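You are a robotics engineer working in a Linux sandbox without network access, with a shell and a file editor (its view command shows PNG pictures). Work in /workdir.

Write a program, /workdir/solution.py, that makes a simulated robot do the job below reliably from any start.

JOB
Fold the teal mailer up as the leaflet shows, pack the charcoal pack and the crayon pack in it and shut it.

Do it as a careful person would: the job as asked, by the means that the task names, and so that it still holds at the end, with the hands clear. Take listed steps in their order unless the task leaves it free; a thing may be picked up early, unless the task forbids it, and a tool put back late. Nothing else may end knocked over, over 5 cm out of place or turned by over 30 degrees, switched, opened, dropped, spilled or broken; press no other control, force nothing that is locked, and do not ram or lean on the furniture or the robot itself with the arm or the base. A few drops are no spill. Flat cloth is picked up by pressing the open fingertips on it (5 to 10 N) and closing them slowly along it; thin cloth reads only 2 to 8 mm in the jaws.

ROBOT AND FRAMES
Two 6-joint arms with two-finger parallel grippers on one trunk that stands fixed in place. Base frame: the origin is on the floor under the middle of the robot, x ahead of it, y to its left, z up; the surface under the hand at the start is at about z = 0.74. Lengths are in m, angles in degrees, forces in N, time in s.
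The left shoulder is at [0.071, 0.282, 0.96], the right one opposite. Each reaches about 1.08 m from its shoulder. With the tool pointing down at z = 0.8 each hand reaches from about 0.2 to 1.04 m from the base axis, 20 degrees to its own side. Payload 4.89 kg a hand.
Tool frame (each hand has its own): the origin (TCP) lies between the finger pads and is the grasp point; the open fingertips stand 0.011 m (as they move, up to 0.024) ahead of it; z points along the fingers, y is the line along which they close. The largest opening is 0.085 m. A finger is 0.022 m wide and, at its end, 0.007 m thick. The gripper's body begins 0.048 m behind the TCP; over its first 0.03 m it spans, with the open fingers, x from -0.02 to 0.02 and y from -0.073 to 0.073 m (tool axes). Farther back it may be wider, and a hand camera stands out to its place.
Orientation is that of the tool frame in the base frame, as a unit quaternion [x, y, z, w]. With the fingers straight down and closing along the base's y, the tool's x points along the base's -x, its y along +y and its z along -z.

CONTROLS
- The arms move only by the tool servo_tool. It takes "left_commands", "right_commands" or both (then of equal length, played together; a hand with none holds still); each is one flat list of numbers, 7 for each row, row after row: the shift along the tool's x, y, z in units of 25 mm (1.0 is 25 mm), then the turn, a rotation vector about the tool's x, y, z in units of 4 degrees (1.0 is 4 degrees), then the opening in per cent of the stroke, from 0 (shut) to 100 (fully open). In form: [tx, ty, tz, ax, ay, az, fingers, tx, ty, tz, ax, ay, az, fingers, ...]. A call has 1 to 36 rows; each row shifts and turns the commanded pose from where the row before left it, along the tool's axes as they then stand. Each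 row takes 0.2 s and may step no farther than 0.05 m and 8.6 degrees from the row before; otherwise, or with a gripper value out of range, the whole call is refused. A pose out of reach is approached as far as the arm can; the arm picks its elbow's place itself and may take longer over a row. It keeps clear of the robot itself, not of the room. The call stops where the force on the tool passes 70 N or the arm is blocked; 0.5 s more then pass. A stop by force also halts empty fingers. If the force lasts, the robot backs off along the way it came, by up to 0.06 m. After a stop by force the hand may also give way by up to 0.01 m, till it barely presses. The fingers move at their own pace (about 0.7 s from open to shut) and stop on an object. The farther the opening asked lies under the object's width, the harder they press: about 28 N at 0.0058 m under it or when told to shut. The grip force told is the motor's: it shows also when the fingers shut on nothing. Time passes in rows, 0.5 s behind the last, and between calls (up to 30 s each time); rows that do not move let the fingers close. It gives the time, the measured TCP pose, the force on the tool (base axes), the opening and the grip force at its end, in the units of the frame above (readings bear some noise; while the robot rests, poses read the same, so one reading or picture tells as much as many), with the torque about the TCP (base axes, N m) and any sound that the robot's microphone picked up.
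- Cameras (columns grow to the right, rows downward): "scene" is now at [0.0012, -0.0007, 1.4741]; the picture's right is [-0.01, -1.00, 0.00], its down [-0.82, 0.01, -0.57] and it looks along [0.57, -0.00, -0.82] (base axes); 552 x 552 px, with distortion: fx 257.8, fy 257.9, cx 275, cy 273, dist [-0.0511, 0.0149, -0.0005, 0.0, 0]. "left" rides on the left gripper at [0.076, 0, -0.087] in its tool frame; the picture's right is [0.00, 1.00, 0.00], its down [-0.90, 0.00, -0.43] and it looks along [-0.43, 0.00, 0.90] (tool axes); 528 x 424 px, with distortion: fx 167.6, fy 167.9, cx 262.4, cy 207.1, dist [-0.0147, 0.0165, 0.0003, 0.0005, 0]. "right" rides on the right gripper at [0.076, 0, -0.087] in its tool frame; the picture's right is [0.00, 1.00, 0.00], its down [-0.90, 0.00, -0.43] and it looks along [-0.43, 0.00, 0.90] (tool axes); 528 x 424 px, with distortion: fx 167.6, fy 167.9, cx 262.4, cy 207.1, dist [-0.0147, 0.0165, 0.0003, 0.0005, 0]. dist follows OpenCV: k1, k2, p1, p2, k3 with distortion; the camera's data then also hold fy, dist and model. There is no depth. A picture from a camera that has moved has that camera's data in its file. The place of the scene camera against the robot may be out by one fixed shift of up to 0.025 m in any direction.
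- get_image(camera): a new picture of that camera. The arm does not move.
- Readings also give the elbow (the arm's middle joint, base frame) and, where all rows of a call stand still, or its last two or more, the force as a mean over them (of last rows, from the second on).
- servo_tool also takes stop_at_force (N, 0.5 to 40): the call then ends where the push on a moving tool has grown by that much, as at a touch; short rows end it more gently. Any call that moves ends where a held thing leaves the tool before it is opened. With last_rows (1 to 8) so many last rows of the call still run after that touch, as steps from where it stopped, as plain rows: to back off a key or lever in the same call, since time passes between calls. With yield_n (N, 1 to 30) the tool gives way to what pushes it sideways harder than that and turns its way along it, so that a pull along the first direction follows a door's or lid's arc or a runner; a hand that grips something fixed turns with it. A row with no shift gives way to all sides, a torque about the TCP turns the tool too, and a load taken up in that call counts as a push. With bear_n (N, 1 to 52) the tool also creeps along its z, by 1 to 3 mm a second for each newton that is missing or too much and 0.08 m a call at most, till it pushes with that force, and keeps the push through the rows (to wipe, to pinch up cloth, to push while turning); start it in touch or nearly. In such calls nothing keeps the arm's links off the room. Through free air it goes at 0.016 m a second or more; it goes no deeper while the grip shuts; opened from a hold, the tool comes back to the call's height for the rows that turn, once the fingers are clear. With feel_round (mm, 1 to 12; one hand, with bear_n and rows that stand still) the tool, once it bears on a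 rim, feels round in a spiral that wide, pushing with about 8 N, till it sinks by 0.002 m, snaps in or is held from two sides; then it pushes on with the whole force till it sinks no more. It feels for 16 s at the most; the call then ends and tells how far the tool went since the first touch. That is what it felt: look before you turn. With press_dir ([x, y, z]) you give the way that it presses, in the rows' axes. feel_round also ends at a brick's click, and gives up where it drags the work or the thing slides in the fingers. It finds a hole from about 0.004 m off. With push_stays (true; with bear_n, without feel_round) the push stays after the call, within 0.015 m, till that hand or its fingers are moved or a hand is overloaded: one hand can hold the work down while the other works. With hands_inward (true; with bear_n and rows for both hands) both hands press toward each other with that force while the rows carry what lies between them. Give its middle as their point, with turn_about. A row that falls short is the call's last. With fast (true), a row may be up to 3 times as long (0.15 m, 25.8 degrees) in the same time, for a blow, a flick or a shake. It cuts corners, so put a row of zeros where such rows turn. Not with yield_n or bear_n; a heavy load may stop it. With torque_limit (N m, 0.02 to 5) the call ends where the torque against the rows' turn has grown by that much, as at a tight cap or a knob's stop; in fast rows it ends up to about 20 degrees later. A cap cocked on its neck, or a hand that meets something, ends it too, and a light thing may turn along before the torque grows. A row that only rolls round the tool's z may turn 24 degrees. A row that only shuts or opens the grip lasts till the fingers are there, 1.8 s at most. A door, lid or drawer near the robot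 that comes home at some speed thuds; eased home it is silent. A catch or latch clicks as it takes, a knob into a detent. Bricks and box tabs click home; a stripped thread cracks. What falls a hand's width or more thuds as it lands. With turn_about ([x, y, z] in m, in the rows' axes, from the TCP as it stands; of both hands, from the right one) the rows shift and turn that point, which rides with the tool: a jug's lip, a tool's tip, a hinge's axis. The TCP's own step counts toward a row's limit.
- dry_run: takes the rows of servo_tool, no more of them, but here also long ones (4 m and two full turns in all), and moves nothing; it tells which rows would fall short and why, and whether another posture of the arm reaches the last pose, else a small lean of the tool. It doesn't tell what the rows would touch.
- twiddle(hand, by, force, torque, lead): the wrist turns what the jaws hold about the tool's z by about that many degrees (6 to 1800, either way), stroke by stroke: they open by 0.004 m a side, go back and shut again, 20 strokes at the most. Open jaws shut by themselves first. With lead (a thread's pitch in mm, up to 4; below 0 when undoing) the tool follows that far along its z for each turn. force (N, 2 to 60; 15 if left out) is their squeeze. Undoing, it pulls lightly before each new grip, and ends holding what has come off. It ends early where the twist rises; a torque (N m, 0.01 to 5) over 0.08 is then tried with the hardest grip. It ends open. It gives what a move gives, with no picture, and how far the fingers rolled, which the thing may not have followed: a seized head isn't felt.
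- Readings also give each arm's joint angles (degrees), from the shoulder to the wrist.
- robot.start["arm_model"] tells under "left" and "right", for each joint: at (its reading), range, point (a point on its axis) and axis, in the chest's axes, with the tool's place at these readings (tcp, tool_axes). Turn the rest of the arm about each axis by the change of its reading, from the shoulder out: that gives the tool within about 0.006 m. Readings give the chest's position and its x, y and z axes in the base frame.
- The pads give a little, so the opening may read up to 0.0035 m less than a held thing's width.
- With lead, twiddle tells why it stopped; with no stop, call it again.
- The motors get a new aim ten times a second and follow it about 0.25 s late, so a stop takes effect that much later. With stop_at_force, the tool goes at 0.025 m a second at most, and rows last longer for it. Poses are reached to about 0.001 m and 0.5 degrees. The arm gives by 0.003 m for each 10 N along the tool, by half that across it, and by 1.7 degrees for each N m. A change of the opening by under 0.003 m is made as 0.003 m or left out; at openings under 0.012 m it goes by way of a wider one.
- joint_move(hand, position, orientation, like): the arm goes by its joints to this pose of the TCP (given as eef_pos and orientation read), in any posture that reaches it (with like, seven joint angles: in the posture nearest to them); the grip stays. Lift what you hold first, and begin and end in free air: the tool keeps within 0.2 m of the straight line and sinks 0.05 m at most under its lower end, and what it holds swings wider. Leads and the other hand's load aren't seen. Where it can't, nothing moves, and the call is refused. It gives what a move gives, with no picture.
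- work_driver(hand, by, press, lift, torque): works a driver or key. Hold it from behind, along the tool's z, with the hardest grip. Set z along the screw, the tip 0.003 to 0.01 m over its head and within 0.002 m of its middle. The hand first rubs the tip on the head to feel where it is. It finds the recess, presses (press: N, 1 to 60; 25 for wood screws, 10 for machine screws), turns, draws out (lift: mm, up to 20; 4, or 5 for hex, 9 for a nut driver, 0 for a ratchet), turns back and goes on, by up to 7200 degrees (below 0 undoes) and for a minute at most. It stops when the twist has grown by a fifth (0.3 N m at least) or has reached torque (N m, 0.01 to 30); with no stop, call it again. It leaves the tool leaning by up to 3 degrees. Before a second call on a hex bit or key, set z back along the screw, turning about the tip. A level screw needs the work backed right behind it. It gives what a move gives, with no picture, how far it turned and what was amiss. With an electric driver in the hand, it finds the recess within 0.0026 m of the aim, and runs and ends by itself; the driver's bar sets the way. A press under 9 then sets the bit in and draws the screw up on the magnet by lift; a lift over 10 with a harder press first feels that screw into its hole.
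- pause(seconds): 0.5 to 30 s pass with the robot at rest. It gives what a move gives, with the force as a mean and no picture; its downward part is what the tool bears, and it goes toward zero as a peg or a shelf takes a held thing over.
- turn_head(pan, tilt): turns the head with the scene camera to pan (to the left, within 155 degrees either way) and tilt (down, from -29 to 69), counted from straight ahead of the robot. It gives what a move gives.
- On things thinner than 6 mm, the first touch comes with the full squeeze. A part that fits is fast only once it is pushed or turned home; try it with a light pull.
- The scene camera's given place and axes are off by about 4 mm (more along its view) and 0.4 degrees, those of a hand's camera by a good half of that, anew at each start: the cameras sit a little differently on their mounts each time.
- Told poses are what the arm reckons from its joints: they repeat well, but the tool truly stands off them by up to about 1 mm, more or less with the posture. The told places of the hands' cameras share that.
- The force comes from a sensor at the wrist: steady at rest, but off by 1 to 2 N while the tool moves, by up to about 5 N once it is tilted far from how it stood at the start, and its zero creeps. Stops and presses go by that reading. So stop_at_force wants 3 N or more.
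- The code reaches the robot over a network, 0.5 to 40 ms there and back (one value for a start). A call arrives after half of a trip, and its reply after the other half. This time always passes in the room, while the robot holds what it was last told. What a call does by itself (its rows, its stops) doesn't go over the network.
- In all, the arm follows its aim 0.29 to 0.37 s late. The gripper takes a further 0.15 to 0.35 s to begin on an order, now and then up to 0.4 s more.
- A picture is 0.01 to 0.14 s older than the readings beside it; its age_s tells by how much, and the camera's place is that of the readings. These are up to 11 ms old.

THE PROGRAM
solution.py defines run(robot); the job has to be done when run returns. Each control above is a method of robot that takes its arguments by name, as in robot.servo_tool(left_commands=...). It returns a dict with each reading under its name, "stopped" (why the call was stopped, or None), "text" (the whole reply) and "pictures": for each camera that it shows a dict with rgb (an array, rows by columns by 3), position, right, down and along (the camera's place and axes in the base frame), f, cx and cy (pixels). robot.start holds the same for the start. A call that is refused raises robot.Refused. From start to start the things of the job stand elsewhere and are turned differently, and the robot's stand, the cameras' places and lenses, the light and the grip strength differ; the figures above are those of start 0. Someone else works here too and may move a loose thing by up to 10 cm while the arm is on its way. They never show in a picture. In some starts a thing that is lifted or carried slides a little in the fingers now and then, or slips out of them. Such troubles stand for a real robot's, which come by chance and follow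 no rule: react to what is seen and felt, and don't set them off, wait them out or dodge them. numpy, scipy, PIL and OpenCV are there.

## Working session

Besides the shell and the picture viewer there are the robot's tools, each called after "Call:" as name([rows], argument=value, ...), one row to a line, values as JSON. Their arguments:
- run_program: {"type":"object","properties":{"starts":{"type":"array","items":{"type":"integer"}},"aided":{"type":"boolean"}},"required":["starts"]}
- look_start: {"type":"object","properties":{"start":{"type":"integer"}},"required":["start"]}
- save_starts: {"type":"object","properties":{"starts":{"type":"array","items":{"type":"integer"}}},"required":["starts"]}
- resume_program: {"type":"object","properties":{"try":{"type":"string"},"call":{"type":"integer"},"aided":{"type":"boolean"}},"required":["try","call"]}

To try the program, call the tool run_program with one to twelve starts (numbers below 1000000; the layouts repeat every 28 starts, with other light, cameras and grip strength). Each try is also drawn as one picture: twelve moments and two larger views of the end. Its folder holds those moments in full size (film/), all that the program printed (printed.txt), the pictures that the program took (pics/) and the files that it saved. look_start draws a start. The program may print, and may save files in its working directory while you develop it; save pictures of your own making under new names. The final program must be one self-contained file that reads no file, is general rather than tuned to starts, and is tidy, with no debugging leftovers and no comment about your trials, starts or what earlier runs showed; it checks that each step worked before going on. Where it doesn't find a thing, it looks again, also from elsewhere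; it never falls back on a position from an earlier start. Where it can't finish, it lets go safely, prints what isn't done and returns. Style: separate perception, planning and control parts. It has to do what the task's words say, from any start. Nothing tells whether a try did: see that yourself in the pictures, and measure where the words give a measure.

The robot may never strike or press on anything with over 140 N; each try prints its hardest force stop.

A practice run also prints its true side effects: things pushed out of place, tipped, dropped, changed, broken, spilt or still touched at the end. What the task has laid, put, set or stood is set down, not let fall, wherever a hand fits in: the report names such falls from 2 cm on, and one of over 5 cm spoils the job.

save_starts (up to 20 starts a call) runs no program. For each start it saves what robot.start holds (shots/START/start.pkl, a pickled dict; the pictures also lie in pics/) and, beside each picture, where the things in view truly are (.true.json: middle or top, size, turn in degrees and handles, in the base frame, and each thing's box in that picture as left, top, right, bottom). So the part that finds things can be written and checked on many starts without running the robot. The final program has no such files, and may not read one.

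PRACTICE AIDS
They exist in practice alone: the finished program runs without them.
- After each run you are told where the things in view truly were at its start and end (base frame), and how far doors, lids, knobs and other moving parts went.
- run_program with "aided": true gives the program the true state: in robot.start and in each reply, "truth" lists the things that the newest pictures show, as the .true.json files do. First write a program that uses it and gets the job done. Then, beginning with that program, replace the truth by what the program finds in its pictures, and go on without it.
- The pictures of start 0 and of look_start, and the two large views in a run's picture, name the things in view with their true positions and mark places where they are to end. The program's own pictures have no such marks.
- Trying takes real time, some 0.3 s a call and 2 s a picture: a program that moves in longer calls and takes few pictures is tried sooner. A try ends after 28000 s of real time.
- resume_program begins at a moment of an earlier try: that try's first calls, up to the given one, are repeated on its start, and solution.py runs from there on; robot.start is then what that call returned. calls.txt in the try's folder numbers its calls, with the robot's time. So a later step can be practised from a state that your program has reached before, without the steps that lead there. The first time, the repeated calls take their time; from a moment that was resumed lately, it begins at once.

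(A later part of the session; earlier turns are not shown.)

```bash
cd /workdir && cat fin/6_job.py
```

```text
# ================================================================== the job

TRIES = 4


class Job:
    """The steps of the job in their order. Each is checked by a look, and tried again where it hasn't worked."""

    def __init__(self, robot):
        self.robot, self.arms, self.eyes = robot, Arms(robot), Eyes(robot)
        self.box = self.edge = self.space = self.view = None
        self.flat = True
        self.slack = {}  # how far each crease may have moved between two looks
        self.unsure = ()  # the creases that have been worked on since the last look
        self.packs = {}  # where each pack was last seen
        self.holder = None  # the hand that pinches the front wall
        self.locked, self.carried = set(), set()
        self.lid_home = False
        self.to_do = ['folding the mailer', *(f'packing the {name}' for name in PACKS), 'shutting the mailer']

    def do(self):
        self.clear_the_way(self.survey())
        self.fold_up()
        self.to_do.pop(0)
        for name in PACKS:
            self.achieve(f'the {name} is not in the mailer', lambda: self.holds(name), self.pack, name, tries=6)
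            self.to_do.pop(0)
        self.achieve('the lid is not shut', self.is_shut, self.shut_lid, 'right')
        self.to_do.pop(0)

    def fold_up(self):
        self.achieve('the blank is not squared up', lambda: squared(self.box.frame, self.space.spot, self.edge.yaw),
                     self.square_up, tries=7)
        self.achieve('the cameras do not agree on the blank', lambda: self.eyes.mounts['left'].any(), self.calibrate)
        self.fold('right', 'back wall', 72, self.raise_back_wall)
        self.fold('right', 'front wall', 66, self.raise_front_wall)
        for hand in HANDS:
            self.fold(hand, f'{hand} back ear', 68, self.fold_flap, back_ear_plan)
            self.fold(hand, f'{hand} front ear', 68, self.fold_flap, front_ear_plan)
        for hand in HANDS[::-1]:
            self.achieve(f'the {hand} side wall is not locked', lambda: hand in self.locked,
                         self.make_side, hand, self.arms.clicks)
        for hand in HANDS:
            self.fold(hand, f'{hand} wing', 80, self.fold_flap, wing_plan)
        self.fold('right', 'tuck', 55, self.fold_tuck)

    # ---- trying, looking and backing off

    def achieve(self, failure, done, step, *args, tries=TRIES):
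        for _ in range(tries):
            if done():
                return
            try:
                step(*args)
            except Hitch as hitch:
                print(f'Backing off: {failure} yet ({hitch}).')
                self.back_off()
                self.look(OTHER[self.holder or 'left'])
        if not done():
            raise Unfinished(failure)

    def fold(self, hand, crease, least, step, *args):
        """Has a step fold a crease, till the hand's camera sees it rest at the least angle or more."""
        def attempt():
            step(hand, crease, *args)
            self.look(hand)

        self.achieve(f'the {crease} is not folded', lambda: self.box.angles[crease] >= least, attempt)

    def work_on(self, *creases):
        self.unsure = creases
        self.slack.update(dict.fromkeys(creases, 6))

    def expect(self, angles):
        """Takes creases to stand at these angles, till the next look tells better."""
        self.box = self.box.bent(angles)

    def waiting_pose(self, hand):
        return over_blank(self.box.frame, hand) if self.flat else station(self.box.frame, hand)

    def look(self, hand):
        """Measures the mailer with this hand's camera, and from other places where that shows too little of it."""
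        for shift in viewpoint_shifts(hand):
            self.arms.go(hand, self.waiting_pose(hand).shifted(shift))
            picture = self.eyes.take(hand)
            found = track_mailer([picture], self.box, self.slack, self.unsure)
            if found:
                self.box, self.unsure, self.view = found, (), picture
                if not self.flat and abs(wrap(found.frame.yaw - SQUARE)) > 50:
                    raise Unfinished('the mailer has been turned away from the hands')
                return picture
            self.box = search_mailer(self.eyes.take('scene'), self.box, range(-60, 61, 6), 240)
        raise Unfinished('the mailer is not to be seen as it should be')

    def back_off(self):
        """Draws the free hands back from the work, and up to where they wait."""
        for hand in HANDS:
            pose = self.arms.pose(hand)
            if hand != self.holder and pose.tip[2] < TABLE_TOP + 205:
                self.arms.go(hand, retreat(pose, self.arms.width(hand)), 12.0)
                self.withdraw(hand)

    def withdraw(self, hand):
        way = [] if self.flat else [gate(self.box.frame, hand, self.arms.opening[hand])]
        self.arms.go(hand, way + [self.waiting_pose(hand)])

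    def leave(self):
        """Lets go of the mailer and takes both hands well clear."""
        if self.holder:
            self.let_go()
        if self.box:
            self.back_off()
            self.arms.move({hand: well_clear(hand, self.arms.aim[hand]) for hand in HANDS})

    # ---- finding the things and bringing the blank to the table's edge

    def overview(self, pan=0.0, tilt=50.0):
        self.robot.turn_head(pan=pan, tilt=tilt)
        self.arms.move({hand: parked(hand) for hand in HANDS})
        return self.eyes.take('scene')

    def survey(self):
        """Finds the blank and the table's edge. Returns the head camera's picture of the table."""
        ahead = Chart(half=(600, 400))
        for pan, tilt in ((0, 50), (25, 42), (-25, 42)):
            scene = self.overview(pan, tilt)
            self.box = track_mailer([scene], search_mailer(scene, Mailer(AHEAD), range(0, 360, 6), 480), {})
            self.edge = find_edge(scene, ahead)
            if self.box and self.edge:
                break
        else:
            raise Unfinished('the flat mailer is not to be seen on the table')
        close = self.look('left' if self.box.frame.out(BLANK_MIDDLE)[1] > 0 else 'right')
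        self.eyes.calibrate([close, self.eyes.take('scene')], self.box, ['scene'])
        scene.remount(self.eyes.mounts['scene'])
        self.edge = find_edge(scene, ahead) or self.edge
        return scene

    def clear_the_way(self, scene):
        """Sets aside a pack that lies where the blank is going to pass."""
        for name in PACKS:
            self.packs[name] = find_pack(scene, name, AHEAD, 640) or self.seek_pack(name)
        chart = Chart(cell=5.0)
        self.space = Workspace(chart, whole_table(scene, chart, self.box, self.packs), self.box, self.edge)
        for name in PACKS:
            goal = self.space.parking_place(name, self.packs)
            if goal:
                self.achieve(f'the {name} is not out of the way', lambda: self.space.spares(name, self.packs[name]),
                             self.set_aside, name, goal)

    def slide(self, frames, points):
        """Takes the blank through the frames, with each hand's fingertips at a point of its rim."""
        plan = stroke_plan(frames, points)
        self.arms.move(plan.down)
        self.arms.move(plan.push, stop_at_force=25.0)
        self.box = self.box.moved(frames[-1])
        self.arms.move({hand: plan.up[hand] + [self.waiting_pose(hand)] for hand in HANDS})

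    def square_up(self):
        self.slide(*turning_stroke(self.box.frame, self.space.spot, self.edge.yaw))
        self.look('right')

    def calibrate(self):
        """Looks at the blank with each hand spun three ways, to learn how the hands' cameras sit."""
        frame, pictures = self.box.frame, []
        for hand in HANDS:
            self.arms.go(OTHER[hand], over_blank(frame, OTHER[hand], side=330))
            for pose in calibration_poses(frame, hand):
                self.arms.go(hand, pose)
                pictures.append(self.eyes.take(hand))
        self.arms.go(HANDS[-1], self.waiting_pose(HANDS[-1]))
        seen = [track_mailer([picture], self.box, {}) for picture in pictures]
        self.box = seen[-1] or self.box
        if all(box and box.frame.gap(self.box.frame) < 16 for box in seen):
            self.box = self.eyes.calibrate(pictures, self.box, HANDS)

    def bring_to_edge(self, within):
        """Slides the blank till its front wall juts out over the table's edge."""
        for _ in range(TRIES):
            picture = self.look('right')
            self.edge = find_edge(picture, Chart(self.edge.origin, (90, 360), 2.0)) or self.edge
            depth, skew = off_the_edge(self.box.frame, self.edge)
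            if self.flat and (skew > 50 or abs(self.box.frame.origin[1]) > 60):
                self.slide(*turning_stroke(self.box.frame, self.space.spot, self.edge.yaw))
            elif max(abs(depth), skew) > within:
                self.slide(*edge_stroke(self.box.frame, self.edge))
            else:
                return
        raise Hitch('the blank does not come to the edge')

    # ---- the front and back walls

    def raise_back_wall(self, hand, crease):
        arms, other = self.arms, OTHER[hand]
        if self.box.angles[crease] < 15:
            self.bring_to_edge(4)
            self.work_on(crease)
            seesaw = seesaw_plan(self.box.frame)
            arms.move(seesaw.reach)
            arms.move(seesaw.tip, 5.0, stop_at_force=15.0)
            arms.go(hand, seesaw.slip_under, 15.0)
            arms.go(other, seesaw.release)
        else:
            self.work_on(crease)
            arms.go(hand, way_behind_lid(self.box.frame, self.box.angles[crease] - 12))
        self.flat = False
        plan = back_wall_plan(self.box.frame, self.box.angles[crease] - 12)
        arms.hold_down(other, plan.floor_hold, 40)
        arms.go(hand, plan.rise, 25.0)
        self.expect({crease: 50})
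        arms.lift(other, 20)
        arms.hold_down(other, plan.side_hold, 40)
        arms.go(hand, plan.fold, 25.0)
        arms.press(hand, 28, 6.6)
        arms.lift(hand, 7)
        arms.go(hand, plan.away, 30.0)
        self.expect({crease: 85, 'left back ear': -15, 'right back ear': -15})
        self.slack.update({'left back ear': 6, 'right back ear': 6})
        arms.lift(other, 57)
        arms.move(plan.leave)

    def raise_front_wall(self, hand, crease):
        arms, other = self.arms, OTHER[hand]
        if self.box.angles[crease] < 45:
            self.bring_to_edge(22)
        self.work_on(crease)
        plan = front_wall_plan(self.box)
        arms.move(plan.reach)
        arms.hold_down(other, plan.hold, 40)
        arms.feel(hand, plan.under)
        arms.go(hand, plan.fold, 9.0)
        arms.go(hand, plan.away, 20.0)
        self.expect({crease: 78})
        arms.lift(other, 63)
        arms.move(plan.leave)

    # ---- holding the mailer by its front wall

    def on_card(self, hand):
        return abs(self.arms.width(hand) - CARD) < 1.8

    def pinching(self, hand):
        offset = self.arms.pose(hand).tip - pinch_pose(self.box.frame, hand).tip
        return self.holder == hand and self.on_card(hand) and np.linalg.norm(offset) < 12

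    def steady(self, hand):
        """Has this hand pinch the front wall and bear down, away from the table's edge; the other hand then looks."""
        if self.pinching(hand):
            return
        self.free_the_hands()
        arms, goal = self.arms, away_from_edge(self.edge)
        plan = pinch_plan(self.box, hand, goal, sides_up=len(self.locked) == 2)
        arms.go(hand, plan.reach)
        arms.feel(hand, plan.astride)
        arms.go(hand, plan.shut)
        if not self.on_card(hand):
            raise Hitch('the jaws missed the front wall')
        self.holder = hand
        if self.box.frame.gap(goal) > 35:
            arms.go(hand, plan.shift, 15.0)
            self.box = self.box.moved(goal)
        arms.press(hand, 12, 0.8)
        self.expect({'front wall': 90})
        self.look(OTHER[hand])
        if not self.pinching(hand):
            raise Hitch('the mailer has shifted in the jaws')

    def let_go(self):
        hand, self.holder = self.holder, None
        self.arms.go(hand, unpinch(self.box.frame, self.arms.pose(hand), springs_back=not self.locked), 25.0)
        self.withdraw(hand)
        if not self.locked:
            self.expect({'front wall': 80})

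    def free_the_hands(self):
        if self.holder:
            hand = self.holder
            self.let_go()
            self.look(OTHER[hand])

    # ---- the flaps and the side walls

    def fold_flap(self, hand, crease, planner):
        self.steady(OTHER[hand])
        self.work_on(crease)
        plan = planner(self.box, hand)
        self.arms.go(hand, plan.reach)
        self.arms.go(hand, plan.ready, 15.0)
        self.arms.go(hand, plan.fold, 9.0)
        self.expect({crease: 88})
        self.arms.go(hand, plan.away, 20.0)
        self.withdraw(hand)

    def make_side(self, hand, clicks_before):
        """Raises a side's outer wall, rolls its inner wall down over the ears and presses till the tabs click."""
        arms, panels = self.arms, [f'{hand} {name}' for name in ('outer wall', 'wall top', 'inner wall')]
        self.steady(OTHER[hand])
        if not self.locked and self.box.angles['back wall'] < 84:
            self.straighten_back_wall()
        self.work_on(*panels)
        plan = lock_plan(self.box.frame, hand)
        outer, _, inner = np.cumsum([self.box.angles[panel] for panel in panels])
        if outer < 78:  # only an inner wall that is rolled down keeps the outer one upright
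            self.roll_side(hand, outer, inner)
            arms.go(hand, plan.astride)
        else:
            arms.go(hand, plan.reach)
            arms.feel(hand, plan.wide)
        for _ in range(2):
            arms.go(hand, plan.squeeze)
            if not 2.5 * CARD < arms.width(hand) < 13:
                raise Hitch('the jaws are not on the double wall')
            self.expect(dict.fromkeys(panels, 89.5))
            arms.press(hand, 50, 2.4)
            arms.go(hand, plan.release, 10.0)
            if arms.clicks >= clicks_before + 2:
                break
        arms.go(hand, plan.away)
        self.withdraw(hand)
        square = panels + [f'{hand} front ear', f'{hand} back ear', 'front wall', 'back wall']
        self.expect(dict.fromkeys(square, 89.5))
        if arms.clicks > clicks_before:
            self.locked.add(hand)
            self.slack.update(dict.fromkeys(square, 0.7))
            self.unsure = ()
        self.look(hand)

    def straighten_back_wall(self):
        """Pushes the back wall upright: while it sags, its ears stand too high for a side to close over them."""
        plan = nudge_plan(self.box)
        self.arms.go('right', plan.reach)
        self.arms.go('right', plan.push, 10.0)
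        self.arms.go('right', plan.leave)
        self.expect({'back wall': 86})
        self.look('right')

    def roll_side(self, hand, outer, inner):
        arms, frame = self.arms, self.box.frame
        if outer < 15:
            plan, under = roll_plan(frame, hand, 12, 12), under_side_plan(frame, hand)
            arms.move(under.tip, 25.0)
            arms.go(hand, under.slip_under, 15.0)
            arms.move(under.level, 10.0)
            arms.press(self.holder, 10)
            if not self.pinching(self.holder):
                raise Hitch('the mailer has slid in the jaws')
        else:
            plan = roll_plan(frame, hand, outer, inner)
            arms.go(hand, plan.reach)
        arms.go(hand, plan.rise, 15.0)
        arms.go(hand, plan.roll, 8.0)
        if arms.width(hand) > plan.roll[-1].opening + 6:
            raise Hitch('the inner wall does not come down')

    def fold_tuck(self, hand, crease):
        self.steady(OTHER[hand])
        self.work_on('lid', crease)
        arms, plan = self.arms, tuck_plan(self.box, hand)
        arms.go(hand, plan.reach)
        arms.feel(hand, plan.astride)
        arms.go(hand, plan.shut)
        if not self.on_card(hand):
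            raise Hitch('the jaws missed the tuck')
        arms.go(hand, plan.fold, 8.0)
        self.expect({'lid': -33, crease: 75})
        arms.go(hand, plan.away, 15.0)
        arms.go(hand, plan.leave)

    # ---- the packs

    def seek_pack(self, name):
        """Looks over the table for a pack, with the head camera and then with the hands' cameras."""
        for pan in (0, 30, -30):
            found = find_pack(self.overview(pan), name, AHEAD, 640)
            if found:
                return found
        for hand in HANDS:
            for pose in search_poses(hand):
                self.arms.go(hand, pose)
                found = find_pack(self.eyes.take(hand), name, AHEAD, 640)
                if found:
                    return found
            self.arms.go(hand, parked(hand))
        raise Unfinished(f'the {name} is not to be seen')

    def hover_over(self, name):
        """Takes the hand on a pack's side over it, and follows it till its camera finds it there. Returns that hand."""
        for _ in range(TRIES):
            frame = self.packs[name]
            hand = 'left' if frame.origin[1] > self.box.frame.origin[1] else 'right'
            self.arms.go(hand, pick_plan(name, frame).hover)
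            found = find_pack(self.eyes.take(hand), name, frame, 160)
            if found and found.gap(frame, radius=50, period=180) < 30:
                self.packs[name] = found
                return hand
            self.arms.lift(hand, 110)
            self.packs[name] = found or self.seek_pack(name)
        raise Hitch('it does not lie still')

    def pick_up(self, name):
        """Takes a pack across its width. Returns the hand that holds it."""
        hand = self.hover_over(name)
        plan = pick_plan(name, self.packs[name])
        self.arms.go(hand, plan.near)
        self.arms.feel(hand, plan.astride, 8.0)
        self.arms.go(hand, plan.shut)
        self.carry(hand, name, plan.lift, 10.0)
        return hand

    def carry(self, hand, name, path, speed):
        self.arms.go(hand, path, speed)
        self.check_grip(hand, name)

    def check_grip(self, hand, name):
        if abs(self.arms.width(hand) - PACKS[name][1]) > 4:
            raise Hitch('it is not between the jaws')

    def set_down(self, hand, name, frame):
        plan = set_down_plan(name, frame)
        self.carry(hand, name, plan.carry, 25.0)
        self.arms.go(hand, plan.lower, 4.0)
        self.arms.go(hand, plan.release)
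        self.packs[name] = find_pack(self.eyes.take(hand), name, frame, 160) or frame
        self.arms.go(hand, [plan.leave, self.waiting_pose(hand)])

    def set_aside(self, name, goal):
        self.set_down(self.pick_up(name), name, goal)

    def holds(self, name):
        """Whether the last look shows the pack lying in the mailer."""
        found = name in self.carried and find_pack(self.view, name, self.box.frame, 70, stack_height(name))
        return bool(found) and np.all(np.abs(self.box.frame.into(found.origin)[:2]) < (60, 35))

    def pack(self, name):
        """Lays a pack in the middle of the mailer, on top of what is in it. One that doesn't go in is put back."""
        self.free_the_hands()
        arms, hand = self.arms, self.pick_up(name)
        self.carried.add(name)
        self.look(OTHER[hand])
        plan = packing_plan(self.box.frame, hand, name, self.packs[name])
        try:
            self.carry(hand, name, plan.carry, 30.0)
            self.carry(hand, name, plan.enter, 35.0)
            arms.feel(hand, plan.lower)
        except Hitch:
            self.check_grip(hand, name)
            arms.go(hand, way_back(plan.carry + plan.enter, arms.pose(hand)), 30.0)
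            self.set_down(hand, name, self.packs[name])
            raise
        arms.go(hand, plan.settle, 4.0)
        arms.go(hand, plan.release, 6.0)
        arms.go(hand, plan.away, 20.0)
        self.withdraw(hand)
        self.look(hand)

    # ---- the lid

    def is_shut(self):
        """Whether the lid has been felt to go home, and the last look shows that it hasn't sprung up again."""
        return self.lid_home and self.box.angles['lid'] > 76

    def shut_lid(self, hand):
        self.work_on('lid')
        arms, other, plan = self.arms, OTHER[hand], lid_plan(self.box, hand)
        arms.go(other, plan.to_hold)
        arms.hold_down(other, plan.hold, 25)
        arms.go(hand, plan.reach)
        if self.box.angles['lid'] < 65:  # a lid that rests lower has its tuck behind the front wall already
            arms.feel(hand, plan.astride)
            arms.go(hand, plan.swing, 8.0)
            if arms.width(hand) > plan.swing[-1].opening + 6:
                raise Hitch('the tuck has not curled in')
        arms.go(hand, plan.home, 6.0)
        self.lid_home = arms.pose(hand).tip[2] < plan.shut_height
        self.expect({'lid': 90, 'tuck': 89, 'left wing': 90, 'right wing': 90})
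        arms.lift(hand, 100)
        arms.lift(other, 60)
        arms.move({h: self.waiting_pose(h) for h in HANDS})
        self.look(hand)


def run(robot):
    job = Job(robot)
    try:
        job.do()
        print('The mailer is folded, packed and shut.')
    except (Unfinished, Hitch, robot.Refused) as trouble:
        print(f'Stopped: {trouble}. Not done: {", ".join(job.to_do)}.')
    finally:
        try:
            job.leave()
        except (Hitch, robot.Refused) as trouble:
            print(f'The hands could not be taken clear: {trouble}.')
```

```bash
cd /workdir && cat mk.sh ed.py lg.sh fin/dev.py; cat t9.py; ls runs | tail -40; sed -n 318,335p fin/4_planning.py
```

```text
cd /workdir; cat fin/[0-6]_*.py > final.py; cp final.py solution.py
if [ "$1" != final ]; then cat fin/dev.py exp.py >> solution.py; fi; python3 -m py_compile solution.py
def edit(p,*pairs):
    p='/workdir/fin/'+p; s=open(p).read()
    for a,b in pairs:
        if isinstance(a,tuple): i=s.index(a[0]); assert s.count(a[0])==1,a; a=s[i:s.index(a[1],i)]
        assert s.count(a)==1,(p,s.count(a),a[:60]); s=s.replace(a,b)
    open(p,'w').write(s)
# lg.sh run_start from to [grep]
awk -v a=$2 -v b=$3 '{ if ($1 ~ /^[0-9]+$/) n=$1; if (n>=a && n<=b) print }' runs/$1/log.txt | sed -E 's/; the commanded pose is now the measured one//; s/<[a-z_]+//; s/ \(the readings are from after the stop\)//; s/the force on the tool passed its limit/LIMIT/; s/np.float64//; s/ +/ /g; s/\[ /[/g; s/ \]/]/g; s/ [0-9]+s / /' | cut -c1-190 | grep -E "${4:-.}"

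# ---- development only
import pickle,sys
np.set_printoptions(precision=1,suppress=True,linewidth=200)
class D: job=None; truth=[]; ang={}; last={}; shots=[]; pk={}; box=None; rescue=False; f=open('log.txt','w',buffering=1)
def log(*a): print(*a,file=D.f)
def tname(n): return n.replace('teal mailer ','').replace('lid wing','wing').replace('tuck flap','tuck')
def ab(n): return ''.join(w[0] for w in n.split()).upper()
def take_truth(r):
    tr=r.get('truth')
    if not tr: return
    T={tname(t['name']):t for t in tr}; D.T=T
    D.ang.update({n:t['now'] for n,t in T.items() if 'now' in t})
    for k in PACKS:
        if k in T: D.pk[k]=T[k]
    if 'teal mailer' not in T: return
    m=T['teal mailer']; c=np.array(m['centre'])*1000; yaw=m['yaw']; P=[c[:2]];Q=[(0,0)]; D.tilt=m['tilt']
    for n,q in (('left outer wall',(-103.3,0)),('right outer wall',(103.3,0)),('front wall',(0,-54)),('back wall',(0,54))):
        if n in T: P.append(np.array(T[n]['pivot'][:2])*1000); Q.append(q)
    P=np.array(P);Q=np.array(Q,float)
    if len(P)>=3:
        p=(P-P.mean(0))@[1,1j]; q=(Q-Q.mean(0))@[1,1j]; y=np.degrees(np.angle((p*q.conj()).sum())); yaw=float(np.clip(yaw+wrap(y-yaw),yaw-.5,yaw+.5))
    D.box=Mailer(Frame(P.mean(0)-turn('z',yaw).apply([*Q.mean(0),0])[:2],yaw),D.ang)
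def ferr(f,t): return np.r_[t.into(f.origin)[:2],wrap(f.yaw-t.yaw)]
def where():
    f=sys._getframe(2); n=[]
    while f:
        if type(f.f_locals.get('self')).__name__=='Job' and f.f_code.co_name not in('achieve','fold','do','attempt','fold_up','carry'): n.append(f.f_code.co_name+(f':{f.f_lineno-f.f_code.co_firstlineno}' if not n else ''))
        f=f.f_back
    return '<'.join(n[:2])
_call=Arms._call
def call(self,steps,options):
    old=dict(D.pk); r=_call(self,steps,options); take_truth(self.state); D.n+=1; j=D.job; o=''
    if j.box:
        f=j.box.frame; o=''.join(f" {h[0].upper()}{f.into(self.pose(h).tip).round()}F{np.linalg.norm(self.force(h)):.0f}w{self.width(h):.0f}" for h in steps).replace('. ',' ').replace('.]',']')
        if D.box:
            o+=' '+' '.join(f"{ab(n)}={v:.0f}" for n,v in sorted(D.ang.items()) if abs(v-D.last.get(n,0))>2 and not D.last.update({n:v}))+f" |{ferr(D.box.frame,f)}"+(f" tilt{D.tilt}" if D.tilt else '')
            for k in old:
                if np.abs(np.subtract(old[k]['centre'],D.pk[k]['centre'])).max()>.003: o+=f" {k[:2]}{np.array(D.pk[k]['centre'])*1000}t{D.pk[k]['tilt']}"
    t=self.state['text']; extra=' '.join(l for l in t.split('\n') if 'out of reach' in l)[:140]
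    log(f"{D.n} {self.state['clock']:.0f}s {where()}{re.sub(' +',' ',o)} {self.state['stopped'] or ''} {self.state.get('heard') or ''} {extra}")
    return r
Arms._call=call; D.n=0
def take(self,camera):
    r=self.robot.get_image(camera=camera); take_truth(r); D.n+=1
    p=Picture(camera,r['pictures'][camera],self.mounts[camera]); b=D.job.box
    p.rec=dict(n=D.n,cam=camera,pic=r['pictures'][camera],mount=self.mounts[camera].copy(),where=where(),truth=D.box and (D.box.frame.origin,D.box.frame.yaw,dict(D.ang)),listed=list(getattr(D,'T',())),packs=dict(D.pk),belief=b and (b.frame.origin,b.frame.yaw,dict(b.angles)),slack=dict(D.job.slack))
    D.shots.append(p.rec); return p
Eyes.take=take
_track=track_mailer
def track_mailer(pictures,mailer,slack,unsure=()):
    m=_track(pictures,mailer,slack,unsure); rec=pictures[0].rec; rec['unsure']=unsure; o=f"  SEE {rec['n']} {rec['cam']} {'NONE' if not m else agreement(pictures,m)}"
    if m: o+=' '+' '.join(f"{ab(c)}={m.angles[c]:.0f}" for c in unsure)
    if rec['truth']:
        t=Mailer(Frame(*rec['truth'][:2]),rec['truth'][2]); bad=not m
        if m:
            e=ferr(m.frame,t.frame); w={c:m.angles[c]-t.angles[c] for c in PANELS if c in rec['listed'] and abs(m.angles[c]-t.angles[c])>4}
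            o+=f" err{e} "+' '.join(f"{ab(c)}{v:+.0f}" for c,v in w.items()); bad=rec['cam']!='scene' and (np.abs(e).max()>7 or any(abs(v)>12 for v in w.values()))
        if bad: o+=' BAD'
        if bad and D.rescue: o+=' RESCUED'; m=t.bent({c:mailer.angles[c] for c in PANELS if c not in rec['listed']})
    log(o); return m
_fp=find_pack
def find_pack(picture,name,near,span,bottom=0.):
    f=_fp(picture,name,near,span,bottom); t=picture.rec['packs'].get(name); picture.rec.setdefault('find',[]).append((name,near.origin,near.yaw,span,bottom))
    e=f and t and ferr(f,Frame(np.array(t['centre'])*1000,t['yaw']))
    if f and t: e[2]=wrap(e[2],180)
    log(f"  PACK {picture.rec['n']} {name[:2]} {picture.camera} {e if t else f and f.origin}"); return f
_fe=find_edge
def find_edge(p,c):
    e=_fe(p,c); log('  EDGE',p.camera,e and (e.origin[0].round(1),round(e.yaw,2))); return e
_init=Job.__init__
def init(self,robot): _init(self,robot); D.job=self; take_truth(robot.start)
Job.__init__=init
_run=run
def run(robot):
    try: _run(robot)
    finally:
        log('mounts',{c:m*[1,1,1,57,57,57] for c,m in D.job.eyes.mounts.items()}); log('angles',{ab(k):round(v) for k,v in D.ang.items()})
        pickle.dump(D.shots,open('shots.pkl','wb'))
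import glob,json,sys
from PIL import Image
exec(open('/workdir/final.py').read())
np.set_printoptions(precision=1,suppress=True,linewidth=200)
END={1000:(666,2,-88),1001:(663,-3,-89),1002:(567,2,-87),1003:(660,0,-90),1004:(659,2,-89),1005:(548,-4,-92),1006:(547,-3,-94),1007:(664,0,-89),1008:(545,-2,-92),1009:(621,2,-88),1010:(611,-1,-92),1011:(550,-2,-92)}
def load(f):
    d=json.load(open(f[:-3]+'json')); d['rgb']=np.array(Image.open(f).convert('RGB')); return Picture(f[:-4].split('_')[-1],d)
shut={c:89.5 for c in PANELS if c!='floor'}; shut.update({'lid':90,'tuck':89,'left wing':90,'right wing':90})
slack={c:(6 if c in('lid','tuck','left wing','right wing') else .7) for c in shut}
if __name__=='__main__':
  for s,(x,y,yaw) in END.items():
    fs=sorted(glob.glob(f'runs/061_start{s}/pics/*.png'))
    for f in fs[-2 if s in(1006,1008) else -1:]:
        p=load(f); m=Mailer(Frame((x,y),yaw),shut)
        g=fit_mailer([p],m,slack); a=find_angle([p],g,'lid'); r=track_mailer([p],m,slack,('lid',))
        g2=fit_mailer([p],m,{})
        print(s,f[-13:],'fit',round(g.angles['lid'],1),'find',round(a,1),'track',round(r.angles['lid'],1),[tuple(int(v) for v in agreement([p],g2.bent({'lid':k}))) for k in (90,87,84,81,78,72)])
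057_start11
057_start2
057_start4
057_start5
057_start6
057_start7
057_start8
060_start13
060_start14
060_start16
060_start17
060_start18
060_start20
060_start22
060_start26
060_start27
060_start6
061_start1000
061_start1001
061_start1002
061_start1003
061_start1004
061_start1005
061_start1006
061_start1007
061_start1008
061_start1009
061_start1010
061_start1011
062_start1008
063_start1007
063_start1010
063_start1012
063_start1013
063_start1014
063_start1015
063_start1016
063_start1017
063_start1018
063_start1019


def back_wall_plan(frame, start):
    """The back wall is raised with the floor held down; then, with the hold moved out of its way, creased hard."""
    def props(angles):
        return [lid_prop(frame, angle) for angle in angles]

    onto_wall = [lid_prop(frame, *at) for at in ((132, 150, 60), (132, 100, 35), (132, 56, 5), (136, 54, 5))]
    away = [lid_prop(frame, 128, 56, 5), lid_prop(frame, 128, 100, 35)] + props((125, 110, 95, 80, 72))
    beside_lid = place(frame, (230, 20, 240), slant('right', 0, 25, 50))
    return Plan(floor_hold=place(frame, (-30, 15, 5.5), stance(0, -15, -15)),
                rise=props((*sweep(max(10, start), 100, 10), *sweep(90, 45))),
                side_hold=place(frame, (-157, 0, 7), stance(0, -35)),
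                fold=props(sweep(50, 130, 10)) + onto_wall,
                away=away + [away[-1].shifted(aside(frame, 'right', 130, 30))],
                leave={'left': [gate(frame, 'left'), station(frame, 'left')],
                       'right': [beside_lid, station(frame, 'right')]})
```

```bash
cd /workdir; cat mock.py | head -80
```

```text
# smoke test: runs final.py against a kinematic stand-in (belief = truth); checks row limits and wrist reach
import sys,pickle,json,traceback
exec(compile(open('/workdir/final.py').read(),'final.py','exec'))
np.set_printoptions(precision=0,suppress=True,linewidth=200)
def stack():
    f=sys._getframe(2); n=[]
    while f:
        if type(f.f_locals.get('self')).__name__=='Job' and f.f_code.co_name not in('achieve','fold','do','attempt'): n.append((f.f_code.co_name,f.f_lineno-f.f_code.co_firstlineno,f.f_locals))
        f=f.f_back
    return n
TRACE=[]
class Mock:
    class Refused(Exception): pass
    def __init__(s,n):
        s.start=pickle.load(open(f'/workdir/shots/{n}/start.pkl','rb')); s.st=dict(s.start); s.t=0; s.n=0; s.worst={}; s.time={}
    def servo_tool(s,left_commands=None,right_commands=None,**o):
        st=s.st=dict(s.st); s.n+=1; k=stack(); names=[x[0] for x in k]; st['heard']=None
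        TRACE.append((names[-1],np.round(left_commands or [],3).tolist(),np.round(right_commands or [],3).tolist(),str({a:np.round(np.float64(b),3) for a,b in o.items()})))
        if left_commands and right_commands: assert len(left_commands)==len(right_commands)
        for h,c in (('left',left_commands),('right',right_commands)):
            if not c: continue
            c=np.array(c).reshape(-1,7); assert 1<=len(c)<=36 and np.isfinite(c).all()
            p=1000*np.array(st[h+'_eef_pos']); R=Rot.from_quat(st[h+'_orientation']); dt=.5
            for r in c:
                if np.linalg.norm(r[:3])*25>50 or np.linalg.norm(r[3:6])*4>8.6: print('ROW TOO LONG',k[0][:2],r)
                p=p+R.apply(25*r[:3]); R=R*Rot.from_rotvec(4*r[3:6],degrees=True); dt+=max(.2,np.linalg.norm(r[:3])*('stop_at_force' in o))
                d=stretch(h,Pose(p+R.apply([0,0,tip_reach(0)]),R,0)); key=(k[0][0],k[0][1],h); s.worst[key]=max(s.worst.get(key,0),d)
            st[h+'_eef_pos']=list(p/1000); st[h+'_orientation']=list(R.as_quat()); w=r[6]*.85
            if w<1 and names[0]=='make_side': w=10; st["heard"]="click, click" if 'bear_n' in o else None
            if w<1 and (h==J.holder or names[0] in('steady','fold_tuck')): w=3
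            for nm,_,loc in k:
                if 'name' in loc and abs(w-(PACKS[loc['name']][1]-7))<.1: w+=6
            st[h+'_width']=w/1000
            if 'make_side' in names and 7.9<w<8.1: st['heard']='click, click'
        s.t+=dt; s.time[names[-1]]=s.time.get(names[-1],0)+dt; st['clock']=s.t
        return st
    def turn_head(s,**o): return s.st
    def pause(s,**o): return s.st
    def get_image(s,camera): s.n+=1; return s.start
_t=track_mailer; _p=find_pack; _e=find_edge; _i=Job.__init__
def track_mailer(p,m,slack,unsure=()):
    r=_t(p,m,slack,unsure) if p[0].camera=='scene' or FULL else None
    return r if p[0].camera=='scene' else m.bent({k:np.float64(v) for k,v in m.angles.items()})
def find_pack(p,name,near,span,bottom=0.,*a,**k):
    r=_p(p,name,near,span,bottom,*a,**k)
    if span<400: return near
    t=[t for t in TR if t['name']==name]
    return r or Frame(np.array(t[0]['centre'])*1000,t[0]['yaw']) if t else Frame((650,330 if name[1]=='h' else -330),20)
def find_edge(p,c): return _e(p,c) if p.camera=='scene' else None
_c=Eyes.calibrate
def cal(s,p,m,c):
    _c(s,p,m,c)
    for k in c: s.mounts[k]=np.full(6,1e-6)
    return m
Eyes.calibrate=cal
def init(s,r):
    global J; _i(s,r); J=s
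Job.__init__=init
FULL='-f' in sys.argv
import glob
for n in [a for a in sys.argv[1:] if a.isdigit()]:
    TR=json.load(open(glob.glob(f'/workdir/shots/{n}/pics/*scene.true.json')[0])); TR=TR if isinstance(TR,list) else [v for v in TR.values() if isinstance(v,list)][0]
    m=Mock(n); print('start',n,end=' ')
    try: run(m)
    except Exception: traceback.print_exc()
    print('  calls',m.n,'time %.0f'%m.t,'far:',{f'{k[0]}:{k[1]}{k[2][0]}':int(v) for k,v in m.worst.items() if v>805})
    if '-t' in sys.argv: print({k:int(v) for k,v in m.time.items()})
    pickle.dump(TRACE,open(f'/tmp/trace{n}.pkl','wb')); TRACE.clear()
```

```bash
cd /workdir && grep -n "roll_side" runs/063_start1010/log.txt | head -3; ./lg.sh 063_start1010 120 200 | head -110
```

```text
149:143 313s roll_side:4<make_side L[-30 -55 50]F1w3 R[260 -9 12]F1w0 BW=83 FW=82 |[-3.7 -1.6 0. ] tilt8   
150:144 314s roll_side:5<make_side R[220 -8 10]F13w0 FW=88 RIW=9 ROW=5 RWT=7 |[-14.7 -2. 0.5] tilt5   
151:145 316s roll_side:6<make_side L[-26 -53 36]F27w3 R[225 -7 22]F17w0 FW=90 RIW=18 ROW=1 RWT=12 |[-3.5 1.2 0.1] tilt1   
120 look:3 R[170 56 219]F1w0 |[-0.1 0.1 0.1] 
 SEE 121 right [213 6] err[1.1 0.1 -0.] 
122 fold_flap:4 R[165 90 19]F2w0 |[-1.1 -0.1 0.] 
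123 fold_flap:5 R[120 90 9]F2w0 |[-1.1 -0.1 0.] 
124 fold_flap:6 R[73 34 22]F1w0 BW=76 RBE=151 |[-1.1 -0.1 0.] 
125 fold_flap:6 R[73 34 22]F1w0 |[-1.1 -0.1 0.] 
126 fold_flap:8 R[169 29 42]F1w0 RBE=87 |[-1.1 -0.1 0.] 
127 withdraw:2 R[169 57 219]F1w0 |[-0.9 -0.1 0.] 
128 look:3 R[169 56 219]F1w0 |[-0.9 -0.1 0.] 
 SEE 129 right [217 6] RBE=87 err[0.8 0.4 -0.1] 
130 fold_flap:4 R[165 -82 35]F1w0 |[-0.8 -0.4 0.1] 
131 fold_flap:5 R[120 -82 25]F1w0 |[-0.8 -0.4 0.1] 
132 fold_flap:6 R[76 -25 25]F1w0 RFE=149 |[-1. 0.4 0.3] 
133 fold_flap:8 R[167 -29 44]F2w0 RFE=85 |[-0.8 -0.2 0.3] 
134 withdraw:2 R[169 57 218]F1w0 |[-0.8 -0.2 0.3] 
135 look:3 R[170 56 219]F1w0 |[-0.8 -0.2 0.3] 
 SEE 136 right [230 7] RFE=84 err[0.8 0.5 -0.1] 
137 straighten_back_wall:3 R[62 145 168]F3w0 |[-0.9 -0.7 -0.1] 
138 straighten_back_wall:4 R[62 100 182]F3w0 BW=87 |[-0.4 -0.8 -0.3] 
139 straighten_back_wall:4 R[62 145 167]F3w0 |[-0.4 -0.8 -0.3] 
140 straighten_back_wall:5 R[212 145 227]F3w0 |[-0.4 -0.7 -0.2] 
141 look:3 R[169 56 219]F1w0 |[-0.2 -0.7 -0.1] 
 SEE 142 right [205 14] err[0.7 0.8 -0.1] 
143 roll_side:4 L[-30 -55 50]F1w3 R[260 -9 12]F1w0 BW=83 FW=82 |[-3.7 -1.6 0.] tilt8 
144 roll_side:5 R[220 -8 10]F13w0 FW=88 RIW=9 ROW=5 RWT=7 |[-14.7 -2. 0.5] tilt5 
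145 roll_side:6 L[-26 -53 36]F27w3 R[225 -7 22]F17w0 FW=90 RIW=18 ROW=1 RWT=12 |[-3.5 1.2 0.1] tilt1 
146 roll_side:7 L[-26 -53 37]F22w3 |[-3.5 0.2 0.1] tilt1 
147 roll_side:13 R[106 -13 112]F2w0 RFE=88 RIW=46 ROW=69 |[4.7 0. -0.7] 
148 roll_side:14 R[86 3 60]F6w56 RBE=89 RIW=14 ROW=90 RWT=-3 |[4.5 1. -0.7] stopped in row 32 (right hand): LIMIT at 77 N 
149 back_off:5 R[84 3 108]F1w68 RBE=87 RIW=26 ROW=75 RWT=2 |[4.4 1.3 -0.6] 
150 withdraw:2 R[173 57 215]F1w0 BW=80 RFE=85 ROW=42 |[4.5 1.2 -0.5] 
151 look:3 R[169 56 219]F1w0 |[4.7 1.2 -0.4] 
 SEE 152 right [179 10] ROW=49 RWT=6 RIW=6 err[0.4 1. -0.1] ROW+7
153 straighten_back_wall:3 R[61 129 176]F2w0 |[-0.8 -1. -0.] 
154 straighten_back_wall:4 R[62 119 179]F2w0 BW=85 |[-0.5 -1. 0.1] 
155 straighten_back_wall:4 R[62 128 176]F3w0 |[-0.5 -1. 0.1] 
156 straighten_back_wall:5 R[212 129 236]F2w0 BW=83 |[-0.4 -1. 0.1] 
157 look:3 R[170 57 220]F1w0 |[-0.4 -1. 0.1] 
 SEE 158 right [185 11] err[0.5 0.9 -0.2] 
159 roll_side:12 R[192 -9 82]F1w0 |[-0.3 -0.9 0.2] 
160 roll_side:13 R[91 1 119]F2w0 BW=80 RFE=89 RIW=33 ROW=81 RWT=5 |[-0.7 -0.9 0.] 
161 roll_side:14 R[99 1 13]F4w13 RBE=90 RIW=122 ROW=90 RWT=53 |[0.3 -0.6 -0.2] tilt1 
162 make_side:11 R[99 24 25]F5w16 RWT=51 |[-0.1 -0. -0.1] 
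163 make_side:16 R[100 25 24]F14w9 RWT=58 |[-0.3 -0.1 0.4] 
164 make_side:20 R[100 25 24]F50w9 RIW=118 RWT=62 |[-0.5 -0.7 0.4] 
165 make_side:21 R[100 25 16]F5w18 RIW=114 |[-0.7 1.1 0.7] 
166 make_side:16 R[100 24 21]F9w9 RIW=120 RWT=59 |[-0.7 -0.7 -0.2] 
167 make_side:20 R[100 24 20]F49w9 RIW=117 RWT=63 |[-0.7 -0.9 0.2] 
168 make_side:21 R[100 24 17]F3w18 RIW=112 |[-0.7 0.1 0.7] 
169 make_side:24 R[100 -10 94]F2w30 RBE=87 RFE=86 RIW=70 ROW=51 RWT=35 |[-0.3 -1.1 -0.1] 
170 withdraw:2 R[170 56 218]F1w0 |[-0.5 -0.9 0.2] 
171 look:3 R[170 56 218]F0w0 |[-0.7 -0.9 0.] 
 SEE 172 right [147 2] ROW=53 RWT=23 RIW=70 err[0.7 0.7 0.1] 
173 straighten_back_wall:3 R[62 130 174]F3w0 |[-0.7 -0.7 -0.1] 
174 straighten_back_wall:4 R[62 106 180]F3w0 BW=85 |[-0.3 -0.7 0.1] 
175 straighten_back_wall:4 R[63 131 174]F3w0 |[-0.3 -0.7 0.1] 
176 straighten_back_wall:5 R[212 130 233]F2w0 BW=83 |[-0.3 -0.7 0.1] 
177 look:3 R[170 57 218]F1w0 |[-0.7 -0.7 -0.1] 
 SEE 178 right [140 4] err[0.8 0.9 -0.1] 
179 roll_side:12 R[110 0 49]F1w85 BW=80 |[-0.4 -0.9 0.2] 
180 roll_side:13 R[68 0 71]F2w85 RFE=89 ROW=87 |[-1. -0.9 0.2] 
181 roll_side:14 R[99 0 12]F1w13 RBE=90 RIW=122 ROW=90 RWT=54 |[0.2 -0.7 -0.1] tilt1 
182 make_side:11 R[100 24 24]F5w16 RWT=52 |[-0.2 -0.7 -0.] 
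183 make_side:16 R[100 24 23]F14w9 RWT=58 |[-0.4 -0.9 0.2] 
184 make_side:20 R[100 24 22]F51w9 RIW=117 RWT=63 |[-0.6 -0.9 0.2] 
185 make_side:21 R[100 24 16]F5w18 RIW=111 RWT=65 |[-0.8 0.1 0.7] 
186 make_side:16 R[100 24 19]F5w9 RIW=118 RWT=62 |[-0.4 0.1 0.2] tilt1 
187 make_side:20 R[100 24 18]F49w9 RIW=114 RWT=66 |[-0.8 -0.7 0.5] 
188 make_side:21 R[100 24 18]F4w18 RIW=108 |[-0.6 -0.1 0.4] 
189 make_side:24 R[101 -10 89]F2w30 RBE=87 RFE=86 RIW=70 ROW=52 RWT=36 |[-0.4 -0.9 0.2] 
190 withdraw:2 R[170 56 219]F1w0 |[-0.4 -0.7 -0.] 
191 look:3 R[170 56 220]F2w0 |[-0.4 -0.9 0.2] 
 SEE 192 right [152 3] ROW=52 RWT=27 RIW=85 err[0.8 1. -0.1] RIW+14 BAD
193 straighten_back_wall:3 R[61 125 177]F2w0 |[-1. -1. 0.1] 
194 straighten_back_wall:4 R[62 116 180]F2w0 BW=85 |[-0.9 -1. 0.1] 
195 straighten_back_wall:4 R[62 125 177]F2w0 |[-0.9 -1. 0.1] 
196 straighten_back_wall:5 R[212 124 237]F2w0 BW=83 |[-0.8 -1. 0.1] 
197 look:3 R[170 56 219]F1w0 |[-0.8 -1. 0.1] 
 SEE 198 right [132 10] err[0.9 0.8 -0.2] RIW+13 BAD
199 roll_side:12 R[109 0 50]F0w85 BW=81 |[-0.9 -0.8 0.2] 
200 roll_side:13 R[68 0 73]F3w85 RFE=89 ROW=87 |[-1.7 -0.8 0.3] 
```

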